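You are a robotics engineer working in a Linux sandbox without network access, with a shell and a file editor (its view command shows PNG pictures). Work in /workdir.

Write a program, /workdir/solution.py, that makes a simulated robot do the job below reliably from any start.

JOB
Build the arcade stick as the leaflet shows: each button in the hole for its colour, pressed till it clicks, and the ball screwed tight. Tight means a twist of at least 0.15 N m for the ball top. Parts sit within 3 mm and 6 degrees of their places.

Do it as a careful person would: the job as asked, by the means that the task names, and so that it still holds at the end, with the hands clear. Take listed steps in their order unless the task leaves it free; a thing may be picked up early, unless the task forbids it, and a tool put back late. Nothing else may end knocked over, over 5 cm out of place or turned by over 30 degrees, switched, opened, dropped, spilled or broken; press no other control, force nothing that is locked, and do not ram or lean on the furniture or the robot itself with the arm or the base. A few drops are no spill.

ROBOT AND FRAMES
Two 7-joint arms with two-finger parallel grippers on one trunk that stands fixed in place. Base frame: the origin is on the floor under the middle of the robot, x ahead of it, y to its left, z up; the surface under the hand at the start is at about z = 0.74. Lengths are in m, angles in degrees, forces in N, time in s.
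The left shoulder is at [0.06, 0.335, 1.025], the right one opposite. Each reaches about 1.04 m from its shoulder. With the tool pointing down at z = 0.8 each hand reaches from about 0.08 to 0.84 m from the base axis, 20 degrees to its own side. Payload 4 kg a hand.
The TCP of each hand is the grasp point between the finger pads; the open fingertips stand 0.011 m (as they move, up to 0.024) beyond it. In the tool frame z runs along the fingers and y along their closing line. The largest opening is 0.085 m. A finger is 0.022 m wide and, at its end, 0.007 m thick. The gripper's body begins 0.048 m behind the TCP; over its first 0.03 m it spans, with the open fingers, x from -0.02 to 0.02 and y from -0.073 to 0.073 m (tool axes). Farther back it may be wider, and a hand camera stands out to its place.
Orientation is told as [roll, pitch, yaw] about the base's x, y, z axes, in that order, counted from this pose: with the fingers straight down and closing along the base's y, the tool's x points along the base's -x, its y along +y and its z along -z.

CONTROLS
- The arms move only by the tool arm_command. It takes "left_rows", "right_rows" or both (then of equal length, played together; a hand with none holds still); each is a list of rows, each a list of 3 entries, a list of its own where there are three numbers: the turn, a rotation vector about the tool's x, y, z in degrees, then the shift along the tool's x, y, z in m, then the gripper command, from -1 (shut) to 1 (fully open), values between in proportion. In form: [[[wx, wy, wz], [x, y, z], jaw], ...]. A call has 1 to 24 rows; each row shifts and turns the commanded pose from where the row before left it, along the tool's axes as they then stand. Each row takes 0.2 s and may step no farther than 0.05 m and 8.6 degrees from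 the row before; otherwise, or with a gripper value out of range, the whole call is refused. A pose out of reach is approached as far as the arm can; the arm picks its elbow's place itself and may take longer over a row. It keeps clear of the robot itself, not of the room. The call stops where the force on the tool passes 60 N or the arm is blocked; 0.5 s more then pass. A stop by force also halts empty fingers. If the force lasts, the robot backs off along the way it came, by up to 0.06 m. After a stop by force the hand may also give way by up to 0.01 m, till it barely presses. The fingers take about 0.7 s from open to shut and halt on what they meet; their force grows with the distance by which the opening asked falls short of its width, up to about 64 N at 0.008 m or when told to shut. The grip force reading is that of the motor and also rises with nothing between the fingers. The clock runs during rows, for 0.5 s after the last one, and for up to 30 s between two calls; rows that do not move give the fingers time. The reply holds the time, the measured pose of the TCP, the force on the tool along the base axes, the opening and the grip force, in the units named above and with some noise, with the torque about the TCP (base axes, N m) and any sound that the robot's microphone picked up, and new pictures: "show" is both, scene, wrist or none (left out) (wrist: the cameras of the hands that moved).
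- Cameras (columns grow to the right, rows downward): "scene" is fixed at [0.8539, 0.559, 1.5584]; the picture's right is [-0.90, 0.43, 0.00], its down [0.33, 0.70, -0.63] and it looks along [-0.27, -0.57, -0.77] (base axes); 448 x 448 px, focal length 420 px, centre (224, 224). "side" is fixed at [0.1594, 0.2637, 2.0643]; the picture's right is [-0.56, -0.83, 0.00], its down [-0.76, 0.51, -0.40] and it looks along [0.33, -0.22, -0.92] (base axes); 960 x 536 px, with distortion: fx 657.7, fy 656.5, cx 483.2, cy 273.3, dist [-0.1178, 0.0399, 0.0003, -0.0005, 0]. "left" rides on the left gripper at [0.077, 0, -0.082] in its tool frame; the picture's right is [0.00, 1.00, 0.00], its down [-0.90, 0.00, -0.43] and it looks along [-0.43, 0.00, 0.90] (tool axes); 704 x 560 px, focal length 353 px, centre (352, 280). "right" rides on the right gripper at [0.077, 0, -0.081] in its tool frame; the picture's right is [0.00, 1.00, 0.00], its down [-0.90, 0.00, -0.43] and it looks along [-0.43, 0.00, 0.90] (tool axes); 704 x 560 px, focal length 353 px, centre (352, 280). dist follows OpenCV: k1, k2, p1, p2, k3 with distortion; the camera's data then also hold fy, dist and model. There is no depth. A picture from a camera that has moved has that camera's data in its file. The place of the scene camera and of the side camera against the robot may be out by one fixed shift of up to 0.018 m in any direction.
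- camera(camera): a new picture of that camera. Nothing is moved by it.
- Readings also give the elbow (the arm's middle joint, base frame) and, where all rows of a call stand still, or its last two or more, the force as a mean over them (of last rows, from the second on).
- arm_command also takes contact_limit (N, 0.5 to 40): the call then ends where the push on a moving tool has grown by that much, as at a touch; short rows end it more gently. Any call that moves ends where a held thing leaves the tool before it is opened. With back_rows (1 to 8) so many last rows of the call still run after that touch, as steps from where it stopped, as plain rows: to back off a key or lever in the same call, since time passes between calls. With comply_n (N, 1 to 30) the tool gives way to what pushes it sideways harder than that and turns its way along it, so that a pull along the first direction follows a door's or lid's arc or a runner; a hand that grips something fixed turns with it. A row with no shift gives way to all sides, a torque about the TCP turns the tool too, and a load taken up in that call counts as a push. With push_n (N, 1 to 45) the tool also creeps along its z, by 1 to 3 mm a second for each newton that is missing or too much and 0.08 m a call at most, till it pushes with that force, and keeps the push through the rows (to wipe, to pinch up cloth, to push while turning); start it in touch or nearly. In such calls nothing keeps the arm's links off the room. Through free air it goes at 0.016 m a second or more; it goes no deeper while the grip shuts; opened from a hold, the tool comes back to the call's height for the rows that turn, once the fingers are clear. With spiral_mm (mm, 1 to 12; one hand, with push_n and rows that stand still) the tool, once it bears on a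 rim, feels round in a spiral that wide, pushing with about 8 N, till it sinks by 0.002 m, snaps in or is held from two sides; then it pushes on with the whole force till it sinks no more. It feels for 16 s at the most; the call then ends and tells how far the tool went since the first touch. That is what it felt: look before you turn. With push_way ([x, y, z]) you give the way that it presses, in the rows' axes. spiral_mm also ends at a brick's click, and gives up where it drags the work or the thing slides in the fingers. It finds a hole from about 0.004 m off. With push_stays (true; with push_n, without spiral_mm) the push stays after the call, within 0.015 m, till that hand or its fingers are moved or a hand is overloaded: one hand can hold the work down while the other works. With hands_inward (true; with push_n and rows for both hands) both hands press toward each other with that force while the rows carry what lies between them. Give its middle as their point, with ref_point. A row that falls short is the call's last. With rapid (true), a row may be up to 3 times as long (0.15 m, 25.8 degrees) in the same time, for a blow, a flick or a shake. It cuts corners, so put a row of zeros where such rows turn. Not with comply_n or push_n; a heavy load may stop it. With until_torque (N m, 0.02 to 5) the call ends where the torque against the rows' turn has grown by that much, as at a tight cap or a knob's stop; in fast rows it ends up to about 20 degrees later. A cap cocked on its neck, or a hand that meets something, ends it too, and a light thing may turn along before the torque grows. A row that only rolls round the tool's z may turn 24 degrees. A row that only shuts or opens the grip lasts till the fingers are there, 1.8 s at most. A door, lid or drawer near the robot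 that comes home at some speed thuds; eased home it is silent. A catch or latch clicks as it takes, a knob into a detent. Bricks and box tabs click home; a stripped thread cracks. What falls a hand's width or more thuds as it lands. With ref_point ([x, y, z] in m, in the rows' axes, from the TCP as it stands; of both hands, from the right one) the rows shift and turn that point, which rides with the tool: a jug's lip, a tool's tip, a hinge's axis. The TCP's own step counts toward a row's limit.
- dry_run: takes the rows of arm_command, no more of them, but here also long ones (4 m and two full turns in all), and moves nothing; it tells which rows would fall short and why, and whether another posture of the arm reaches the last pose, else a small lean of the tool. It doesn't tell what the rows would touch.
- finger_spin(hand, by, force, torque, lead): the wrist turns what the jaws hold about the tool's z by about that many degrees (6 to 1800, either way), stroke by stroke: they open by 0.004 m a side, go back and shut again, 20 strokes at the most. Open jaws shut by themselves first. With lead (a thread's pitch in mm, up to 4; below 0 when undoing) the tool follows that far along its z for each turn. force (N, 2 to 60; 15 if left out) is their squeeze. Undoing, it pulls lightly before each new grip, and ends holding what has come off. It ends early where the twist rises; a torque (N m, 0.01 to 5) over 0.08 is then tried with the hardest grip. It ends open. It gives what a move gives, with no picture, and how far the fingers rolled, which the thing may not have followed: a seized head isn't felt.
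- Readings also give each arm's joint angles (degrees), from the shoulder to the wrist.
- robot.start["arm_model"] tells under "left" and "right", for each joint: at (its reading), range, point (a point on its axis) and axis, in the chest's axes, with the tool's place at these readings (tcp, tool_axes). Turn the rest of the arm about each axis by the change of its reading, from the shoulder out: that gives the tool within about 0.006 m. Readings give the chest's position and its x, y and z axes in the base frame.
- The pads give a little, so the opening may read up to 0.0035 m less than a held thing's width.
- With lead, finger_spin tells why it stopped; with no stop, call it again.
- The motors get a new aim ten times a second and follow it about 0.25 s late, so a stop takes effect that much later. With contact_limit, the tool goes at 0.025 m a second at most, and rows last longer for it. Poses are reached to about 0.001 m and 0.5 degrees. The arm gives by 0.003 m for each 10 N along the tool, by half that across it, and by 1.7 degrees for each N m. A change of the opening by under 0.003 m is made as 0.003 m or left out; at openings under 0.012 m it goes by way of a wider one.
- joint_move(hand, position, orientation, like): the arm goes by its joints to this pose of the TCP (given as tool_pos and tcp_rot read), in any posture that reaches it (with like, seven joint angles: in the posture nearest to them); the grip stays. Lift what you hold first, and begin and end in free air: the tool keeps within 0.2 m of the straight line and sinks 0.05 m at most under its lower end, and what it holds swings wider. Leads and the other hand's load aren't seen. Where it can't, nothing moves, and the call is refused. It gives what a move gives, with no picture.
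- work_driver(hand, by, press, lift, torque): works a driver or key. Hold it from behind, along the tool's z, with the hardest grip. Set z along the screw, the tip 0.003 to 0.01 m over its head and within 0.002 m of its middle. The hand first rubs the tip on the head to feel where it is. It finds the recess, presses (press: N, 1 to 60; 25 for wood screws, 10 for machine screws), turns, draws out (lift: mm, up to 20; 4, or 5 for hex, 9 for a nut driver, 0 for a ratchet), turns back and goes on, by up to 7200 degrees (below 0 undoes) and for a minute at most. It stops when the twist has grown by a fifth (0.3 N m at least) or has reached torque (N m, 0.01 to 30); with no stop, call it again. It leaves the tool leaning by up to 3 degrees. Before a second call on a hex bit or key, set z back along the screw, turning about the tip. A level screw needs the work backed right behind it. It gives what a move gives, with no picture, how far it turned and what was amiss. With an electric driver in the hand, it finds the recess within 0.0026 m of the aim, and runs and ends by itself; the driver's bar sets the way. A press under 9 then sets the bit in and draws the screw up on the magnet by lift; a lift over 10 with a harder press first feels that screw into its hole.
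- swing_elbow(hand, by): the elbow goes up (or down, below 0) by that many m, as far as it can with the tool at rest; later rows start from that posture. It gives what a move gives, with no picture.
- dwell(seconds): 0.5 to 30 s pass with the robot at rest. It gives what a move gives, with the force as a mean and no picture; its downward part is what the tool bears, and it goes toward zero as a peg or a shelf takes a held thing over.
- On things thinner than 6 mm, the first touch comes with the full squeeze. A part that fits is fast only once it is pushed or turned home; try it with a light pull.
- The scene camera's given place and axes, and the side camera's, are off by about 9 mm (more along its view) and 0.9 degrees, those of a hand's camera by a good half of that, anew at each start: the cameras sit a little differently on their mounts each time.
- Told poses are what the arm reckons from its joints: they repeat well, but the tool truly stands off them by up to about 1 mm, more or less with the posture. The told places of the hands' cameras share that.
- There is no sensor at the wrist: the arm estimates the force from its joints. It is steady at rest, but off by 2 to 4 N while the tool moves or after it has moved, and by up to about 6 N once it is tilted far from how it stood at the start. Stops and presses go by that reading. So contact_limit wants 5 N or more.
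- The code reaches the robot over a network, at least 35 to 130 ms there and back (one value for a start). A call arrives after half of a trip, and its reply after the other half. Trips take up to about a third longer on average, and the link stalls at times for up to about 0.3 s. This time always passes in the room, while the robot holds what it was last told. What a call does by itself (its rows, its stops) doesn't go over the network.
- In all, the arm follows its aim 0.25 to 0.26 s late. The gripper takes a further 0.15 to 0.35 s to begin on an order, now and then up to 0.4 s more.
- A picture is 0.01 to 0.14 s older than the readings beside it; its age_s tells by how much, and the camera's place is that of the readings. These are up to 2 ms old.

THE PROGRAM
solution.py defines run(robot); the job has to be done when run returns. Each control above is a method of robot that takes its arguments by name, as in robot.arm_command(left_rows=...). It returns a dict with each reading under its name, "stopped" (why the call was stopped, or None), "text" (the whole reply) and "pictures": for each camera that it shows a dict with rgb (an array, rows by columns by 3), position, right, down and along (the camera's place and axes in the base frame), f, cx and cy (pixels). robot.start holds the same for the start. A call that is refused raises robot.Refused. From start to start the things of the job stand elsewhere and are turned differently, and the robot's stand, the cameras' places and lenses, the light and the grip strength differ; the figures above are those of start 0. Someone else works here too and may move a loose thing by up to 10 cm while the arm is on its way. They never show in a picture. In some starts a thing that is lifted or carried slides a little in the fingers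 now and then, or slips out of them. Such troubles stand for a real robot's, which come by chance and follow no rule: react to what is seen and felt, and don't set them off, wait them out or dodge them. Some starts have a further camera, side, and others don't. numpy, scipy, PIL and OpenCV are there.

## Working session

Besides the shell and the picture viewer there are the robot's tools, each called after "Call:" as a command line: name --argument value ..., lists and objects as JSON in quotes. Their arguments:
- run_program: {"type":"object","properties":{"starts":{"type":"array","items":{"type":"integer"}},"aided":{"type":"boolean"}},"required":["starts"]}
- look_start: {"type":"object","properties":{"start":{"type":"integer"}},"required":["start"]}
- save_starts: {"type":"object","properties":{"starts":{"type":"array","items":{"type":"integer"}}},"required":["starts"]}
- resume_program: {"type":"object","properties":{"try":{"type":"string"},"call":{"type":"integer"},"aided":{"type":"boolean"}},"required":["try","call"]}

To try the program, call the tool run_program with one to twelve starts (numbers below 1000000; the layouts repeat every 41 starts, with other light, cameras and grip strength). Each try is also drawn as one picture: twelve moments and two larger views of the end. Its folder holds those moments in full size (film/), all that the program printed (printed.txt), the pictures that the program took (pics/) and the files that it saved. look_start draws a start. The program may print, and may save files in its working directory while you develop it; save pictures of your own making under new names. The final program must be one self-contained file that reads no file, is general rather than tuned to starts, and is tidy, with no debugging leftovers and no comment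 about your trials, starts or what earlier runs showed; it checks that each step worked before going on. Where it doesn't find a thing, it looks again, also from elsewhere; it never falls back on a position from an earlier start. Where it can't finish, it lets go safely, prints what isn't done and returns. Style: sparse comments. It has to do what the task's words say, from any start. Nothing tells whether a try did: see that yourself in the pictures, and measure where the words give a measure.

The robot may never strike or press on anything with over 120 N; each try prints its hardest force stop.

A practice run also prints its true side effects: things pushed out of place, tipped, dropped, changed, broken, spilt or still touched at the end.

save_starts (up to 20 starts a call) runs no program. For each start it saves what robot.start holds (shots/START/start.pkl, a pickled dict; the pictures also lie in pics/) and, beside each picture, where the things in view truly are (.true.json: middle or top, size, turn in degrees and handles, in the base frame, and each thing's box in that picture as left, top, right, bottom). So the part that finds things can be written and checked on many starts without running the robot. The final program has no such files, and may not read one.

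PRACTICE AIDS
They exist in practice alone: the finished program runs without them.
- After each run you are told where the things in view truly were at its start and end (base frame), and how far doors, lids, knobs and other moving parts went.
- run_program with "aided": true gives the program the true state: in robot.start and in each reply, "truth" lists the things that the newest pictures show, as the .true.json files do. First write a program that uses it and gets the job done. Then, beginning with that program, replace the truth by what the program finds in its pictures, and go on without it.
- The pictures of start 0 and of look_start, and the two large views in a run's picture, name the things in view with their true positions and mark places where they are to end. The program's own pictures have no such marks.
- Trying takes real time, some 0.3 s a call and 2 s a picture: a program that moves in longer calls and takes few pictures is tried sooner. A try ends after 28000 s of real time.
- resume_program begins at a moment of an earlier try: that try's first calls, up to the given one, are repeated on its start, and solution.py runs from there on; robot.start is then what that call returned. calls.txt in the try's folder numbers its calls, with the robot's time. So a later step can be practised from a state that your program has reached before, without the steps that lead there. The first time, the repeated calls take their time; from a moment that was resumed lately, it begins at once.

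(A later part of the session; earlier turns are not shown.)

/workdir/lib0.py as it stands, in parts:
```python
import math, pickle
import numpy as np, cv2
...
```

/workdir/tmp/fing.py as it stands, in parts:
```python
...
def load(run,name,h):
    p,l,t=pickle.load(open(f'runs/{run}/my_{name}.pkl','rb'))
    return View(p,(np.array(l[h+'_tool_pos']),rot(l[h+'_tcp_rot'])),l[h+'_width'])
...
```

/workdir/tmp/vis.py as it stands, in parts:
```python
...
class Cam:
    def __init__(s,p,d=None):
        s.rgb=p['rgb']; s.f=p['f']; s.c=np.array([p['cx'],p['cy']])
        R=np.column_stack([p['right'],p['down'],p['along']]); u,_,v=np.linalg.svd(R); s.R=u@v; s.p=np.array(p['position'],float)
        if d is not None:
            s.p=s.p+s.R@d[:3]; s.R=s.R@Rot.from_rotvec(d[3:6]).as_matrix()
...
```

```bash
cd /workdir; grep -h -i "heard" runs/006_start0/printed.txt | cut -c1-420 | head -5; python - <<'E'
import pickle
p,l,t=pickle.load(open('runs/006_start0/my_rel_ball.pkl','rb')); print(l['text'][:1800]); print([k for k in l])
E
cat > src/a_core.py <<'E'
"""Builds the arcade stick: buttons as the leaflet shows, then sleeve, dust washer and ball."""
import math
import re
from collections import namedtuple
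from functools import cached_property

import cv2
import numpy as np
from scipy.ndimage import gaussian_filter1d, map_coordinates
from scipy.spatial.transform import Rotation

UP = np.array([0.0, 0.0, 1.0])
DOWNWARD = np.diag([-1.0, 1.0, -1.0])
TABLE_Z = 0.74
TRAY_Z = TABLE_Z + 0.004
PANEL_Z = TABLE_Z + 0.055

# The panel in its own frame. Holes: far row, near row, MENU, START.
HOLES = np.array([(-4, 4, 0), (29, 18, 0), (65, 18, 0), (101, 12, 0), (-8, -35, 0), (25, -21, 0),
                  (61, -21, 0), (97, -27, 0), (-118, 74, 0), (-78, 74, 0)]) / 1000
HOLE_RADII = [0.015] * 8 + [0.012] * 2
SHAFT = np.array([-0.088, -0.012, 0.0])
SHAFT_HEIGHT = 0.036
CASE_HALF = np.array([0.15, 0.105])
BAND = np.array([(-142.3, -58.25, 0), (-23.07, -77.53, 0), (34, -65.83, 0), (142.3, -77.6, 0)]) / 1000
PLATE = np.array([(-142.3, -55, 0), (-142.3, 97.4, 0), (142.3, 97.4, 0), (142.3, -74, 0)]) / 1000

# A part is a stack of cylinders (radius, bottom, top), counted from where it is gripped.
# Bite is how far the fingertips reach past that point.
Kind = namedtuple('Kind', 'name stack foot width bite')
BIG = Kind('button', ((0.0145, -0.0197, -0.0017), (0.0165, -0.0017, 0.0017), (0.0125, 0.0017, 0.0077)),
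           0.0197, 0.033, 0.005)
SMALL = Kind('small button', ((0.0115, -0.0197, -0.0017), (0.0135, -0.0017, 0.0017),
                              (0.0095, 0.0017, 0.0077)), 0.0197, 0.027, 0.005)
SLEEVE = Kind('sleeve', ((0.0064, -0.019, 0.008),), 0.019, 0.0128, 0.007)
WASHER = Kind('dust washer', ((0.019, -0.001, 0.001),), 0.001, 0.038, 0.004)
BALL = Kind('ball top', ((0.0175, -0.0155, 0.0175),), 0.0155, 0.035, 0.007)

HUES = {'red': (-15, 12), 'orange': (14, 33), 'yellow': (35, 75), 'green': (95, 175), 'blue': (195, 245)}

STEP, DARK_LINE, ORANGE_LINE, ANY_EDGE = range(4)


class Trouble(Exception):
    """A step did not work this time."""


def unit(v):
    return v / np.linalg.norm(v, axis=-1, keepdims=True)


def norm(v):
    return float(np.linalg.norm(v))


def ring(n):
    a = np.arange(n) * 2 * math.pi / n
    return np.column_stack([np.cos(a), np.sin(a), np.zeros(n)])


def grid(*axes):
    return np.stack(np.meshgrid(*axes, indexing='ij'), -1).reshape(-1, len(axes))


def turn(vector):
    return Rotation.from_rotvec(vector).as_matrix()


def attitude(yaw, tilt=0.0):
    """Turned by yaw, with the lower end leaning that way by tilt (degrees)."""
    return Rotation.from_euler('yz', [-tilt, yaw], degrees=True).as_matrix()


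def heading(v):
    return math.degrees(math.atan2(v[1], v[0]))


def lean(axis):
    return math.degrees(math.acos(np.clip(axis[2], -1, 1)))


class Pose(namedtuple('Pose', 'p R')):
    def at(self, X):
        return self.p + np.asarray(X) @ self.R.T

    def local(self, X):
        return (np.asarray(X) - self.p) @ self.R

    def then(self, other):
        return Pose(self.at(other.p), self.R @ other.R)

    def inverse(self):
        return Pose(-self.p @ self.R, self.R.T)

    def nudged(self, x):
        return self.then(Pose(x[:3], turn(x[3:6])))

    def shifted(self, v):
        return Pose(self.p + v, self.R)


def solve(residuals, x, sigma, scale):
    """Robust least squares over pixel residuals, with a prior of x around zero."""
    for _ in range(4):
        r = residuals(x)
        J = np.column_stack([residuals(x + e) - r for e in np.eye(len(x)) * 1e-6]) / 1e-6
        weighted = J.T / (1 + (r / scale) ** 2)
        x = x - np.linalg.solve(weighted @ J + np.diag(sigma ** -2), weighted @ r + x * sigma ** -2)
    return x


def spread(millimetres, degrees):
    return np.concatenate([np.array(millimetres) / 1000, np.radians(degrees)])


def tip_reach(width):
    """How far the fingertips stand beyond the TCP at this opening."""
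    s = width / 0.1142 - 0.099
    return 0.011 + 0.0571 * (math.sqrt(1 - s * s) - 0.764)


def finger_boxes(width):
    """Pad, backing and linkage of the finger at +y, as ranges along the tool's axes."""
    y, z = width / 2, tip_reach(width)
    return (((-0.011, 0.011), (y, y + 0.0075), (z - 0.038, z)),
            ((-0.008, 0.008), (y + 0.007, y + 0.0155), (z - 0.04, z - 0.006)),
            ((-0.014, 0.02), (y, 0.075), (-0.05, z - 0.036)))


E
cat > src/b_view.py <<'E'
class View:
    """A picture with its camera. The mount is the error of the camera's told pose."""

    def __init__(self, picture, tool, width, mount):
        self.rgb = np.asarray(picture['rgb'], np.float32)
        self.shape = self.rgb.shape[:2]
        self.f = picture['f']
        self.centre = np.array([picture['cx'], picture['cy']]) - 0.5
        u, _, v = np.linalg.svd(np.column_stack([picture[k] for k in ('right', 'down', 'along')]))
        self.told = Pose(np.array(picture['position'], float), u @ v)
        self.tool, self.width = tool, width
        self.remount(mount)

    def remount(self, mount):
        self.camera = self.told.nudged(mount)
        return self

    def project(self, X):
        q = self.camera.local(X)
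        return q[..., :2] / np.maximum(q[..., 2:], 1e-3) * self.f + self.centre

    def on_level(self, uv, z):
        q = (np.asarray(uv, float) - self.centre) / self.f
        ray = np.concatenate([q, np.ones(q.shape[:-1] + (1,))], -1) @ self.camera.R.T
        return self.camera.p + ray * (z - self.camera.p[2]) / np.minimum(ray[..., 2:], -0.05)

    def pixels(self, uv):
        at = np.clip(uv.round(), 0, (self.shape[1] - 1, self.shape[0] - 1)).astype(int)
        return at[..., 1], at[..., 0]

    def cover(self, mask, points, grow=3):
        if self.camera.local(points)[:, 2].min() > 0.01:
            hull = cv2.convexHull(self.project(points).round().astype(np.int32))
            cv2.fillConvexPoly(mask, hull, 1)
            cv2.polylines(mask, [hull], True, 1, 2 * grow)

    def hidden(self, parts=(), fingers=True):
        """Mask of the picture's rim, the gripper and the given parts (kind, pose)."""
        mask = np.pad(np.zeros(np.subtract(self.shape, 8), np.uint8), 4, constant_values=1)
        if fingers:
            for box in finger_boxes(self.width):
                for side in (1, -1):
                    self.cover(mask, self.tool.at(grid(*box) * (1, side, 1)))
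            mask[int(self.project(self.tool.at([0, 0, -0.035]))[1]):] = 1
        for kind, pose in parts:
            self.cover(mask, pose.at(np.vstack([r * ring(12) + z * UP for r, *ends in kind.stack for z in ends])))
        return mask

    @cached_property
    def hsv(self):
        return cv2.cvtColor(cv2.GaussianBlur(self.rgb, (0, 0), 1) / 255, cv2.COLOR_RGB2HSV)

    def coloured(self, colour):
        hue, saturation, value = self.hsv.transpose(2, 0, 1)
        if colour in HUES:
            low, high = HUES[colour]
            return ((hue - low) % 360 < high - low) & (saturation > 0.42)
        around = cv2.medianBlur((value * 255).astype(np.uint8), 101) / 255
        if colour == 'white':
            return (saturation < 0.33) & (value > 0.7 * around)
        return (value < 0.75 * around) & (saturation * value < 0.12)

    @cached_property
    def edginess(self):
        """How much each pixel looks like an edge, for eight directions of its normal."""
        image = cv2.GaussianBlur(np.log(self.rgb + 25), (0, 0), 1.1)
        gx, gy = (cv2.Sobel(image, cv2.CV_32F, k, 1 - k, scale=1 / 8) for k in (1, 0))
        slope = np.stack([np.sqrt(((gx * c + gy * s) ** 2).mean(2)) for c, s, _ in ring(16)[:8]])
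        across = np.maximum(slope - 1.5 * np.roll(slope, 4, 0), 0)
        return across / (across + 0.012)

    def normals(self, pose, marks):
        X, along, across, _ = marks
        uv = self.project(pose.at(X))
        tangent = self.project(pose.at(X + 1e-4 * along)) - uv
        n = unit(tangent[:, ::-1] * (1, -1) + 1e-12)
        side = ((self.project(pose.at(X + 1e-4 * across)) - uv) * n).sum(1, keepdims=True)
        return uv, np.where(side < 0, -n, n)

    def match(self, pose, marks, reach, hidden):
        """Searches across each mark for its edge. Gives marks, edges, normals and how many were sought."""
        uv, n = self.normals(pose, marks)
        seen = hidden[self.pixels(uv)] == 0
        X, kind, uv, n = marks[0][seen], marks[3][seen], uv[seen], n[seen]
        t = np.arange(-reach - 3, reach + 3.01, 0.5)
        at = (uv[:, None] + t[:, None] * n[:, None]).transpose(2, 0, 1)[::-1]
        rgb = np.stack([map_coordinates(self.rgb[..., k], at, order=1, mode='nearest') for k in range(3)], -1)
        grey = rgb.mean(2)
        slope = gaussian_filter1d(rgb, 1.6, axis=1, order=1) * 5
        answers = (slope.mean(2),
                   gaussian_filter1d(grey, 1.8, axis=1, order=2) * 12,
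                   gaussian_filter1d(rgb[..., 2] - rgb[..., 0], 3.0, axis=1, order=2) * 30,
                   np.sqrt((slope ** 2).mean(2)))
        answer = np.choose(kind[:, None], answers) / (grey.mean(1, keepdims=True) + 25)
        peak = (answer[:, 1:-1] >= answer[:, :-2]) & (answer[:, 1:-1] >= answer[:, 2:]) & (answer[:, 1:-1] > 0.05)
        nearness = np.exp(-(t[1:-1] / reach) ** 2) * (abs(t[1:-1]) <= reach)
        score = np.sqrt(np.maximum(answer[:, 1:-1], 0)) * peak * nearness
        i, k = score.argmax(1) + 1, np.arange(len(X))
        a, b, c = answer[k, i - 1], answer[k, i], answer[k, i + 1]
        offset = t[i] + 0.25 * np.clip((a - c) / np.minimum(a - 2 * b + c, -1e-9), -1, 1)
        found = score.max(1) > 0
        return X[found], (uv + offset[:, None] * n)[found], n[found], len(X)

    def misfit(self, pose, match):
        X, edge, n, _ = match
        return ((self.project(pose.at(X)) - edge) * n).sum(1)

    def fit(self, pose, marks_at, sigma, reaches, hidden):
        """Fits a thing's marks to the picture. Gives its pose and the share of marks that agree."""
        x = np.zeros(6)
        for reach in reaches:
            match = self.match(pose.nudged(x), marks_at(pose.nudged(x)), reach, hidden)
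            x = solve(lambda x: self.misfit(pose.nudged(x), match), x, sigma, reach / 4)
        agree = (abs(self.misfit(pose.nudged(x), match)) < 0.8).sum()
        return pose.nudged(x), agree / max(match[3], 40)


# Marks are points on a thing's edges: place, direction, the lighter or outer side, kind of edge.
def circle_marks(centre, radius, kind, n=48):
    u = ring(n)
    return centre + radius * u, np.cross(UP, u), u, np.full(n, kind)


def line_marks(a, b, across, kind, step):
    a, b = np.array(a, float), np.array(b, float)
    n = max(2, round(norm(b - a) / step))
    X = a + (np.arange(n)[:, None] + 0.5) / n * (b - a)
    return X, np.tile(unit(b - a), (n, 1)), np.tile(across, (n, 1)), np.full(n, kind)


def joined(groups):
    return [np.concatenate(column) for column in zip(*groups)]


def panel_marks(filled=()):
    groups = [circle_marks(HOLES[j], r - 0.00005, STEP) for j, r in enumerate(HOLE_RADII) if j not in filled]
    groups.append(circle_marks(SHAFT, 0.0328, DARK_LINE, 72))
    for corners, side, kind in ((PLATE, -1, STEP), (BAND, 1, STEP), (BAND + (0, 0.00503, 0), 1, ORANGE_LINE)):
        for a, b in zip(corners, corners[1:]):
            groups.append(line_marks(a, b, side * np.cross(UP, unit(b - a)), kind, 0.003))
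    return joined(groups)


def finger_marks(width):
    """The outline of both pads in the tool frame; their rounded corners are left out."""
    y, z = width / 2 + 0.0006, tip_reach(width)
    lines = (((0.0108, y + 0.002, z - 0.0031), (0.0108, y + 0.006, z - 0.0031), (0, 0, 1)),
             ((0.0108, y + 0.002, z - 0.0372), (0.0108, y + 0.006, z - 0.0372), (0, 0, -1)),
             ((-0.005, y, z + 0.0011), (0.005, y, z + 0.0011), (0, -1, 0)),
             ((-0.0117, y, z - 0.011), (-0.0117, y, z - 0.033), (0, -1, 0)))
    lines = np.array(lines)[[0, 2, 3]]
    return joined(line_marks(a, b, side, STEP, norm(b - a) / 10) for a, b, side in np.vstack([lines, lines * (1, -1, 1)]))


def part_marks(kind, pose, eye, floor=-1.0):
    """The edges of a part that can be seen from the eye, above the floor's height."""
    eye = pose.local(eye)
    if kind is BALL:
        radius, toward = kind.width / 2, unit(eye)
        a = unit(np.cross(toward, (0.3, 1, 0.2)))
        u = ring(96)[:, :2] @ np.array([a, np.cross(toward, a)])
        s = radius / norm(eye)
        X = radius * (s * toward + math.sqrt(1 - s * s) * u)
        return X, np.cross(toward, u), u, np.full(len(X), ANY_EDGE)
    groups = []
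    for k, (radius, bottom, top) in enumerate(kind.stack):
        n = round(radius * 3000)
        groups.append(circle_marks(top * UP, radius, ANY_EDGE, n))
        groups.append(circle_marks(bottom * UP, radius, DARK_LINE if k == 2 else ANY_EDGE, n))
        graze = math.degrees(math.acos(min(1.0, radius / max(norm(eye[:2]), 1e-6))))
        for side in (-1, 1) if top - bottom > 0.005 and graze > 30 else ():
            u = attitude(heading(eye) + side * graze)[:, 0]
            groups.append(line_marks(radius * u + bottom * UP, radius * u + top * UP, u, ANY_EDGE, 0.0015))
    if kind is WASHER:
        groups += [circle_marks(0.001 * UP, 0.007, ANY_EDGE, 24)]
    marks = joined(groups)
    X = marks[0]
    path = X[:, None] + np.geomspace(0.0006, 0.045, 24)[:, None] * unit(eye - X)[:, None]
    reach, height = np.hypot(path[..., 0], path[..., 1]), path[..., 2]
    seen = pose.at(X)[:, 2] > floor
    for radius, bottom, top in kind.stack:
        seen &= ~((reach < radius - 0.0001) & (height > bottom) & (height < top)).any(1)
    return [column[seen] for column in marks]


def fit_part(view, kind, pose, sigma, reaches, hidden, floor=-1.0):
    return view.fit(pose, lambda at: part_marks(kind, at, view.camera.p, floor), sigma, reaches, hidden)


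def fit_case(view, case, filled, hidden, reaches=(8, 4, 2, 2)):
    marks = panel_marks(filled)
    return view.fit(case, lambda _: marks, spread((10, 10, 1), (0.2, 0.2, 3)), reaches, hidden)


def search_case(view):
    """Slides the panel's edges over a top view of the picture, at every yaw."""
    step, half = 0.0025, 72
    xs, ys = np.arange(0.2, 1.1, step), np.arange(-0.45, 0.55, step)
    uv = view.project(grid(xs, ys, [PANEL_Z])).reshape(len(xs), len(ys), 2).astype(np.float32)
    top = cv2.remap(cv2.GaussianBlur(np.log(view.rgb.mean(2) + 25), (0, 0), 1), uv, None, cv2.INTER_LINEAR)
    slope = np.dstack(np.gradient(cv2.GaussianBlur(top, (0, 0), 1.2)))
    slope /= np.linalg.norm(slope, axis=2, keepdims=True) + 0.04
    slope[view.hidden()[view.pixels(uv)] > 0] = 0
    X, _, across, kind = panel_marks()
    best = (-1, None)
    for yaw in range(0, 360, 3):
        R = attitude(yaw)
        cells = ((X @ R.T)[kind == STEP, :2] / step).round().astype(int) + half
        template = np.zeros((2 * half + 1, 2 * half + 1, 2), np.float32)
        template[cells[:, 0], cells[:, 1]] = (across @ R.T)[kind == STEP, :2]
        _, score, _, (j, i) = cv2.minMaxLoc(cv2.matchTemplate(slope, template, cv2.TM_CCORR))
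        if score > best[0]:
            best = score, Pose(np.array([xs[i + half], ys[j + half], PANEL_Z]), R)
    return best[1]


def levelled(case):
    return Pose(np.append(case.p[:2], PANEL_Z), attitude(heading(case.R[:, 0])))


def calibrate(views, case):
    """Finds the camera's mount and the case from pictures of the panel and the fingers in them."""
    stack = np.stack([view.rgb for view in views])
    lighter = np.argsort(stack.mean(3), 0)[len(views) // 2:, ..., None]
    fingers = copy.copy(views[0])
    fingers.rgb = np.take_along_axis(stack, lighter, 0).mean(0)
    panel, pads = panel_marks(), finger_marks(fingers.width)
    # Unknowns: the mount, the case, and how the arm truly stands off in each view.
    sigma = np.concatenate([spread((5, 5, 5), (1, 1, 1)), spread((20, 20, 0.1), (0.005, 0.005, 5))]
                           + [spread((0.1, 0.1, 0.1), (0.02, 0.02, 0.02))] * len(views))
    x = np.zeros(len(sigma))

    def seen_cases(x):
        return [(view.remount(x[:6]), case.nudged(x[6:12]).nudged(off)) for view, off in zip(views, x[12:].reshape(-1, 6))]

    def residuals(x):
        parts = [view.misfit(pose, match) for (view, pose), match in zip(seen_cases(x), matches)]
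        if outline:
            parts += [fingers.remount(x[:6]).misfit(fingers.tool, outline)] * 3
        return np.concatenate(parts)

    for reach, pad_reach in ((14, 0), (9, 0), (5, 0), (3, 0), (2, 10), (2, 5), (2, 2)):
        matches = [view.match(pose, panel, reach, view.hidden()) for view, pose in seen_cases(x)]
        outline = pad_reach and fingers.remount(x[:6]).match(fingers.tool, pads, pad_reach, fingers.hidden(fingers=False))
        x = solve(residuals, x, sigma, max(reach, pad_reach) / 4)
    DEV['calib'] = x, fingers.misfit(fingers.tool, outline)  #DEV
    return x[:6], levelled(case.nudged(x[6:12])), (abs(residuals(x)) < 0.8).sum() / sum(m[3] for m in matches)


def outline_scores(view, kind, places, R, floor=-1.0):
    """How well the part's edges fit the picture at each of these nearby places."""
    middle = Pose(places.mean(0), R)
    marks = part_marks(kind, middle, view.camera.p, floor)
    _, n = view.normals(middle, marks)
    direction = (np.arctan2(n[:, 1], n[:, 0]) * 8 / math.pi).round().astype(int) % 8
    rows, columns = view.pixels(view.project(places[:, None] + marks[0] @ R.T))
    return view.edginess[direction, rows, columns].mean(1)


def skin(kind):
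    """Points that show the part's own colour from wherever it is seen."""
    if kind is WASHER:
        return 0.014 * ring(12)
    radius, bottom, top = kind.stack[0][0], -kind.foot, kind.stack[-1][2]
    return np.vstack([0.6 * radius * ring(6) + z * UP for z in (0.6 * bottom, 0.4 * top)])


Found = namedtuple('Found', 'kind colour pose score')


def spot(view, kind, colour, level, R=np.eye(3)):
    """All parts of this kind and colour whose grip point lies at this height, the best first."""
    hidden = view.hidden()
    places = view.on_level(grid(np.arange(0, view.shape[1], 2), np.arange(0, view.shape[0], 2)), level)
    places = places[(abs(places[:, :2] - (0.65, 0)) < (0.35, 0.6)).all(1)]
    tint = view.coloured(colour) & (hidden == 0)
    places = places[tint[view.pixels(view.project(places[:, None] + skin(kind) @ R.T))].mean(1) > 0.7]
    tiles = (places[:, :2] // 0.025) @ (1000, 1)
    scores = np.zeros(len(places))
    for tile in np.unique(tiles):
        scores[tiles == tile] = outline_scores(view, kind, places[tiles == tile], R)
    found = []
    while len(found) < 6 and scores.max(initial=0) > 0.2:
        best = scores.argmax()
        pose, share = fit_part(view, kind, Pose(places[best], R), spread((3, 3, 0.05), (0.05,) * 3), (3, 2), hidden)
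        found.append(Found(kind, colour, pose, (scores[best], share)))
        scores[np.linalg.norm(places - places[best], axis=1) < 0.02] = 0
    return found


E
sed -i 's/^import math$/import copy\nimport math/' src/a_core.py
cat > tmp/v.py <<'E'
import pickle,sys,time,json,glob
DEV={}
exec(open('/workdir/src/a_core.py').read()); exec(open('/workdir/src/b_view.py').read())
np.set_printoptions(precision=2,suppress=True,linewidth=170)
def tool_of(l,h): return Pose(np.array(l[h+'_tool_pos']),Rotation.from_euler('xyz',l[h+'_tcp_rot'],degrees=True).as_matrix()@DOWNWARD)
def old(run,name,h,mount=np.zeros(6)):
    p,l,t=pickle.load(open(f'runs/{run}/my_{name}.pkl','rb'))
    v=View(p,tool_of(l,h),l[h+'_width'],mount); v.truth=t; return v
def shot(s,h):
    l=pickle.load(open(f'shots/{s}/start.pkl','rb')); v=View(l['pictures'][h],tool_of(l,h),l[h+'_width'],np.zeros(6))
    v.truth=json.load(open(f'shots/{s}/pics/000_{h}.true.json'))['things']; return v
def draw(v,items,box=None,s=3,gamma=0.8):
    box=box or (0,0,704,560)
    im=cv2.resize((255*(v.rgb[box[1]:box[3],box[0]:box[2]]/255)**gamma).astype(np.uint8),None,fx=s,fy=s,interpolation=cv2.INTER_CUBIC)
    for pose,X in items:
        for p in v.project(pose.at(X)): cv2.circle(im,(int((p[0]-box[0]+.5)*s*16),int((p[1]-box[1]+.5)*s*16)),14,(255,0,255),-1,cv2.LINE_AA,4)
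    return cv2.rotate(im,cv2.ROTATE_180)
def sheet(ims,nc,name='tmp/a.png'):
    while len(ims)%nc: ims.append(np.zeros_like(ims[0]))
    cv2.imwrite(name,np.vstack([np.hstack(ims[i:i+nc]) for i in range(0,len(ims),nc)])[:,:,::-1])
E
cat > tmp/t1.py <<'E'
exec(open('tmp/v.py').read())
for run,c in (('007_start3',(0.562,-0.035,-8)),('007_start21',(0.564,0.004,85)),('007_start7',(0.569,-0.014,-8))):
    for h in ('left','right'):
        vs=[old(run,f'{h}_{k}',h) for k in (0,2,4,5,6)]
        t=time.time(); case=search_case(vs[0]); t1=time.time()-t
        c2,share=fit_case(vs[0],case,(),vs[0].hidden())
        m,c3,sh=calibrate(vs,levelled(c2)); x,f=DEV['calib']
        print(run,h,'%.1f %.1f s'%(t1,time.time()-t),'share %.2f %.2f'%(share,sh),(c3.p[:2]-c[:2])*1000,'%.2f'%(heading(c3.R[:,0])-c[2]),m[:3]*1000,np.degrees(m[3:]),'fing',len(f),np.median(f.reshape(6,-1),1) if len(f)==60 else '', 'off',abs(x[12:].reshape(-1,6)[:,:3]).max(0)*1000)
E
python tmp/t1.py
```

```text
press25 [0.6255, 0.0573, 0.8288] [-0.1, -0.1, 0.1] F [-0.2, 0.1, 2.1] Tz -0.13 w 0.0 g 52.7 ['heard: snap', 'stopped in row 11 (right ']
clock: 322.5
left_tool_pos: [0.5213, -0.0037, 0.8998]
left_tcp_rot: [-0.1, 0.1, -0.2]
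left_wrist_force: [-0.6, -0.4, -0.3]
left_wrist_torque: [0.01, -0.2, 0.02]
left_width: 0.0307
left_gripper_force: 0.1
left_joint angles: [16.4, 48.4, -40.1, 70.8, 30.4, 71.2, 123.9]
left_elbow: [0.3607, 0.2488, 1.3071]
right_tool_pos: [0.5612, -0.1992, 0.9004]
right_tcp_rot: [0.0, 0.4, 0.1]
right_wrist_force: [-2.0, 1.2, -1.5]
right_wrist_torque: [-0.07, -0.29, 0.0]
right_width: 0.0
right_gripper_force: 46.6
right_joint angles: [-12.4, 45.9, -50.2, 82.5, 36.1, 68.9, 137.7]
right_elbow: [0.35, -0.401, 1.3209]
left joints allow a turn about the tool's z of: [60.0, -350.0]
chest position: [-0.0, -0.0001, 1.0248]
chest axes: [[1.0, 0.0, 0.0], [0.0, 1.0, 0.0], [0.0, 0.0, 1.0]]
['stopped', 'text', 'clock', 'left_tool_pos', 'left_tcp_rot', 'left_wrist_force', 'left_wrist_torque', 'left_width', 'left_gripper_force', 'left_joint angles', 'left_elbow', 'right_tool_pos', 'right_tcp_rot', 'right_wrist_force', 'right_wrist_torque', 'right_width', 'right_gripper_force', 'right_joint angles', 'right_elbow', "left joints allow a turn about the tool's z of", 'chest position', 'chest axes', 'truth']
007_start3 left 0.7 1.6 s share 0.99 1.01 [-1.9   0.48] -0.10 [-6.24  6.01 -0.79] [ 0.45 -0.01  0.05] fing 60 [-1.02 -0.39  0.38 -0.1   0.81  0.28] off [0.33 0.37 0.23]
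007_start3 right 0.7 1.5 s share 0.94 1.02 [0.05 0.43] -0.28 [-1.06  3.14 -3.02] [ 0.41 -0.96 -0.19] fing 60 [ 0.33  0.3  -0.25  0.01 -0.66 -0.46] off [0.2  0.32 0.13]
007_start21 left 0.7 1.5 s share 1.00 1.03 [-1.13 -1.4 ] -0.06 [ 2.9   6.41 -4.06] [ 0.12  0.23 -0.4 ] fing 60 [-0.04 -0.31 -0.24 -0.12  1.52  1.53] off [0.32 0.25 0.21]
007_start21 right 0.7 1.5 s share 1.00 1.04 [-0.08 -0.07] -0.08 [-1.29  3.17  2.32] [0.01 0.01 0.4 ] fing 60 [-0.05  0.03 -0.28 -0.02 -0.06 -0.08] off [0.2  0.11 0.14]
007_start7 left 0.7 1.5 s share 1.00 1.01 [ 1.9  -0.19] 0.34 [-0.81  1.95  6.11] [0.2  0.19 0.04] fing 60 [ 0.57  0.18 -0.28 -0.4  -2.76 -2.67] off [0.18 0.1  0.19]
007_start7 right 0.7 1.5 s share 0.93 1.02 [ 0.71 -0.94] 0.21 [3.78 3.01 7.41] [ 0.37  0.28 -0.37] fing 60 [-0.06 -0.6  -0.44 -0.28  0.3  -0.03] off [0.33 0.28 0.13]
```

```bash
cd /workdir; sed -i 's/spread((20, 20, 0.1), (0.005, 0.005, 5))/spread((20, 20, 1), (0.02, 0.02, 5))/; s/return Pose(np.append(case.p\[:2\], PANEL_Z), attitude/return Pose(case.p, attitude/' src/b_view.py; sed -i 's/(c3.p\[:2\]-c\[:2\])\*1000/(c3.p-[*c[:2],0.795])*1000/' tmp/t1.py; python tmp/t1.py
cat > tmp/t2.py <<'E'
exec(open('tmp/v.py').read())
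# detection on the start pictures
K={'arcade button':(BIG,('red','yellow','green','blue')),'small arcade button':(SMALL,('white','orange')),'ball top':(BALL,('red',)),'shaft sleeve':(SLEEVE,('black',)),'dust washer':(WASHER,('black',))}
R={}
for s in range(0,40,2):
  for h in ('left','right'):
    v=shot(s,h); hid=v.hidden()
    for name,(kind,cols) in K.items():
        T=[t for t in v.truth if t['name']==name]
        z=TRAY_Z+kind.foot+(0.012 if kind is WASHER else 0)
        t0=time.time(); F=[f for c in cols for f in spot(v,kind,c,z)]
        P=[np.array([*t['centre'][:2],z]) for t in T]
        vis=[not hid[v.pixels(v.project(p+0.02*ring(8)))].any() for p in P]
        for f in F:
            d=min([norm(f.pose.p-p) for p in P]+[9])
            R.setdefault((name,f.colour,bool(d<0.018)),[]).append((*f.score,s,h=='left',*f.pose.p[:2]))
        for p,ok in zip(P,vis):
            if ok and min([norm(f.pose.p-p) for f in F]+[9])>0.018: print('missed',s,h,name,p)
for k in sorted(R):
    a=np.array(R[k]); 
    print(k,len(a),'score',np.percentile(a[:,0],[0,10,50,90,100]),'share',np.percentile(a[:,1],[0,10,50,90,100]),a[a[:,0].argmin() if k[2] else a[:,0].argmax(),2:])
E
time python tmp/t2.py
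```

```text
007_start3 left 0.7 1.6 s share 0.99 1.01 [-2.05  0.41  1.21] -0.20 [-6.37  5.91 -1.52] [ 0.37 -0.02  0.16] fing 60 [-0.31  0.12  0.17  0.14  1.9   1.3 ] off [0.16 0.35 0.14]
007_start3 right 0.7 1.5 s share 0.94 1.01 [ 0.11  0.43 -0.34] -0.28 [-1.    3.15 -2.82] [ 0.42 -0.97 -0.19] fing 60 [ 0.21  0.19 -0.23 -0.1  -0.93 -0.65] off [0.2  0.29 0.15]
007_start21 left 0.7 1.4 s share 1.00 1.03 [-1.13 -1.41  0.23] -0.06 [ 3.    6.45 -4.07] [ 0.13  0.2  -0.41] fing 60 [-0.04 -0.25 -0.12 -0.01  1.32  1.23] off [0.31 0.23 0.21]
007_start21 right 0.7 1.4 s share 1.00 1.04 [-0.09 -0.08  0.13] -0.07 [-1.28  3.15  2.28] [0.   0.01 0.39] fing 60 [-0.05  0.09 -0.19  0.02  0.   -0.06] off [0.19 0.11 0.13]
007_start7 left 0.7 1.4 s share 1.00 1.01 [ 1.95 -0.15 -0.51] 0.36 [-0.72  2.01  6.38] [0.22 0.18 0.02] fing 60 [ 0.44  0.05 -0.22 -0.48 -3.1  -2.97] off [0.09 0.1  0.12]
007_start7 right 0.7 1.4 s share 0.93 1.02 [ 0.66 -0.92  0.39] 0.22 [3.8  2.98 7.21] [ 0.36  0.27 -0.38] fing 60 [ 0.05 -0.33 -0.22 -0.09  0.58  0.07] off [0.36 0.28 0.13]
('arcade button', 'blue', False) 6 score [0.24 0.26 0.61 0.64 0.64] share [0.18 0.23 0.34 0.36 0.37] [30.    0.    0.65 -0.08]
('arcade button', 'blue', True) 59 score [0.64 0.68 0.71 0.75 0.77] share [0.22 0.42 0.56 0.7  0.82] [ 2.    1.    0.72 -0.22]
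('arcade button', 'green', False) 36 score [0.22 0.24 0.29 0.37 0.42] share [0.16 0.25 0.33 0.41 0.5 ] [26.    1.    0.74  0.57]
('arcade button', 'green', True) 56 score [0.64 0.67 0.71 0.75 0.77] share [0.38 0.43 0.53 0.7  0.83] [36.    1.    0.69 -0.19]
('arcade button', 'red', False) 22 score [0.48 0.54 0.72 0.75 0.79] share [0.28 0.31 0.37 0.49 0.51] [16.    1.    0.58  0.25]
('arcade button', 'red', True) 60 score [0.21 0.7  0.73 0.78 0.79] share [0.23 0.39 0.55 0.74 0.82] [26.    0.    0.67 -0.29]
('arcade button', 'yellow', False) 36 score [0.2  0.21 0.24 0.37 0.48] share [0.13 0.15 0.24 0.3  0.33] [30.    1.    0.66 -0.32]
('arcade button', 'yellow', True) 68 score [0.41 0.64 0.72 0.75 0.78] share [0.23 0.35 0.52 0.73 0.8 ] [22.    0.    0.73 -0.19]
('ball top', 'red', False) 66 score [0.22 0.4  0.84 0.89 0.9 ] share [0.25 0.41 0.65 0.73 0.77] [ 0.    0.    0.62 -0.21]
('ball top', 'red', True) 20 score [0.6  0.62 0.87 0.91 0.93] share [0.38 0.43 0.55 0.85 1.  ] [0.   0.   0.69 0.3 ]
('dust washer', 'black', False) 225 score [0.32 0.41 0.64 0.72 0.79] share [0.1  0.28 0.35 0.45 0.55] [0.   0.   0.64 0.07]
('dust washer', 'black', True) 15 score [0.67 0.72 0.84 0.91 0.93] share [0.42 0.49 0.71 0.81 0.87] [4.   1.   0.65 0.4 ]
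('shaft sleeve', 'black', False) 230 score [0.35 0.45 0.52 0.63 0.69] share [0.11 0.34 0.49 0.67 0.83] [38.    0.    0.73 -0.48]
('shaft sleeve', 'black', True) 10 score [0.85 0.85 0.87 0.9  0.92] share [0.55 0.78 0.83 0.89 0.91] [4.   1.   0.66 0.46]
('small arcade button', 'orange', False) 129 score [0.2  0.23 0.29 0.35 0.44] share [0.   0.2  0.29 0.42 0.47] [36.    0.    0.44 -0.06]
('small arcade button', 'orange', True) 20 score [0.51 0.62 0.69 0.72 0.75] share [0.27 0.36 0.53 0.64 0.69] [26.    0.    0.72  0.22]
('small arcade button', 'white', False) 221 score [0.31 0.34 0.37 0.41 0.47] share [0.14 0.22 0.32 0.45 0.58] [16.    1.    0.91 -0.1 ]
('small arcade button', 'white', True) 19 score [0.36 0.43 0.53 0.56 0.57] share [0.33 0.36 0.47 0.62 0.64] [28.    1.    0.67  0.41]
real	0m53.992s
user	1m24.919s
sys	0m0.890s
```

```bash
cd /workdir; python - <<'E'
s=open('src/b_view.py').read()
a=s.index('def calibrate'); b=s.index('def outline_scores')
s=s[:a]+'''def calibrate(views, case):
    """Finds the camera's mount and the case from several pictures of the panel."""
    panel = panel_marks()
    # Unknowns: the mount, the case, and how the arm truly stands off in each view.
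    sigma = np.concatenate([spread((5, 5, 5), (1, 1, 1)), spread((20, 20, 0.1), (0.02, 0.02, 5))]
                           + [spread((0.1, 0.1, 0.1), (0.02, 0.02, 0.02))] * len(views))
    x = np.zeros(len(sigma))

    def cases(x):
        return [(view.remount(x[:6]), case.nudged(x[6:12]).nudged(off))
                for view, off in zip(views, x[12:].reshape(-1, 6))]

    def residuals(x):
        return np.concatenate([view.misfit(pose, match) for (view, pose), match in zip(cases(x), matches)])

    for reach in (14, 9, 5, 3, 2):
        matches = [view.match(pose, panel, reach, view.hidden()) for view, pose in cases(x)]
        x = solve(residuals, x, sigma, reach / 4)
    DEV['calib'] = x  #DEV
    share = (abs(residuals(x)) < 0.8).sum() / max(sum(match[3] for match in matches), 1)
    return x[:6], levelled(case.nudged(x[6:12])), share


def finger_offset(views):
    """Where the camera sees the fingers, against their told place in the tool frame."""
    stack = np.stack([view.rgb for view in views])
    lighter = np.argsort(stack.mean(3), 0)[len(views) // 2:, ..., None]
    view = copy.copy(views[0])
    view.rgb = np.take_along_axis(stack, lighter, 0).mean(0)
    pads = finger_marks(view.width)
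    seen, share = view.fit(view.tool, lambda _: pads, spread((2, 2, 1), (0.2, 0.2, 0.3)), (12, 8, 4, 2),
                           view.hidden(fingers=False))
    DEV['fingers'] = share  #DEV
    return view.tool.local(seen.p) if share > 0.6 else np.zeros(3)


'''+s[b:]
a=s.index('def finger_marks'); b=s.index('def part_marks')
s=s[:a]+'''def finger_marks(width):
    """The outline of both pads in the tool frame; their rounded corners are left out."""
    y, z = width / 2 + 0.0006, tip_reach(width)
    lines = np.array((((0.0108, y + 0.002, z - 0.0031), (0.0108, y + 0.006, z - 0.0031), (0, 0, 1)),
                      ((-0.005, y, z + 0.0011), (0.005, y, z + 0.0011), (0, -1, 0)),
                      ((-0.0117, y, z - 0.011), (-0.0117, y, z - 0.033), (0, -1, 0))))
    return joined(line_marks(a, b, side, STEP, norm(b - a) / 10)
                  for a, b, side in np.vstack([lines, lines * (1, -1, 1)]))


'''+s[b:]
s=s.replace("return Pose(case.p, attitude","return Pose(np.append(case.p[:2], PANEL_Z), attitude")
open('src/b_view.py','w').write(s)
E
cat > tmp/t1.py <<'E'
exec(open('tmp/v.py').read())
for run,c in (('007_start3',(0.562,-0.035,-8)),('007_start21',(0.564,0.004,85)),('007_start7',(0.569,-0.014,-8))):
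    for h in ('left','right'):
      for ks in ((0,2,4,5,6),(0,3,4,5)):
        vs=[old(run,f'{h}_{k}',h) for k in ks]
        case=search_case(vs[0])
        c2,share=fit_case(vs[0],case,(),vs[0].hidden())
        m,c3,sh=calibrate(vs,levelled(c2)); x=DEV['calib']; o=finger_offset(vs)
        print(run,h,'share %.2f %.2f'%(share,sh),(c3.p-[*c[:2],0.795])*1000,'%.2f'%(heading(c3.R[:,0])-c[2]),m[:3]*1000,np.degrees(m[3:]),'fing',DEV['fingers'],o*1000)
E
python tmp/t1.py
```

```text
007_start3 left share 0.99 0.99 [-2.02  0.06  0.  ] 0.00 [-7.08  4.99 -0.75] [ 0.32  0.11 -0.01] fing 1.0 [ 1.02 -0.68  0.19]
007_start3 left share 0.99 0.99 [-2.28  0.19  0.  ] -0.19 [-6.63  4.86 -0.69] [0.29 0.03 0.17] fing 1.0 [ 1.07 -0.51  0.23]
007_start3 right share 0.94 0.98 [0.31 0.62 0.  ] -0.28 [-0.26  3.74 -2.96] [ 0.5  -1.06 -0.24] fing 1.0 [-0.65  0.72  0.1 ]
007_start3 right share 0.94 0.98 [0.25 0.49 0.  ] -0.19 [-0.5   4.04 -2.92] [ 0.53 -1.   -0.33] fing 1.0 [-0.87  0.65  0.03]
007_start21 left share 1.00 1.00 [-0.97 -1.77  0.  ] -0.15 [ 2.    6.22 -3.95] [ 0.09  0.29 -0.29] fing 1.0 [ 0.49 -1.13 -0.39]
007_start21 left share 1.00 1.00 [-0.85 -1.93  0.  ] 0.06 [ 1.5   6.25 -3.95] [ 0.14  0.41 -0.47] fing 1.0 [ 0.5  -1.31 -0.33]
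007_start21 right share 1.00 1.00 [-0.04 -0.08  0.  ] -0.13 [-1.24  3.23  2.42] [ 0.03 -0.01  0.44] fing 1.0 [-0.12 -0.03  0.15]
007_start21 right share 1.00 1.00 [-0.04 -0.21  0.  ] -0.06 [-1.39  3.54  2.48] [0.07 0.04 0.37] fing 1.0 [-0.35 -0.04  0.17]
007_start7 left share 1.00 0.98 [1.91 0.07 0.  ] 0.16 [-0.2   2.44  6.07] [0.24 0.06 0.19] fing 1.0 [-1.12  0.75  0.75]
007_start7 left share 1.00 0.98 [1.86 0.05 0.  ] 0.16 [-0.14  2.42  6.05] [0.25 0.06 0.17] fing 1.0 [-1.09  0.82  0.75]
007_start7 right share 0.93 0.97 [ 0.55 -1.24  0.  ] 0.05 [2.9  2.81 7.61] [ 0.36  0.34 -0.17] fing 1.0 [ 0.01 -0.95  0.41]
007_start7 right share 0.93 0.97 [ 0.49 -1.38  0.  ] 0.10 [2.8  2.96 7.69] [ 0.38  0.36 -0.23] fing 1.0 [-0.09 -1.02  0.47]
```

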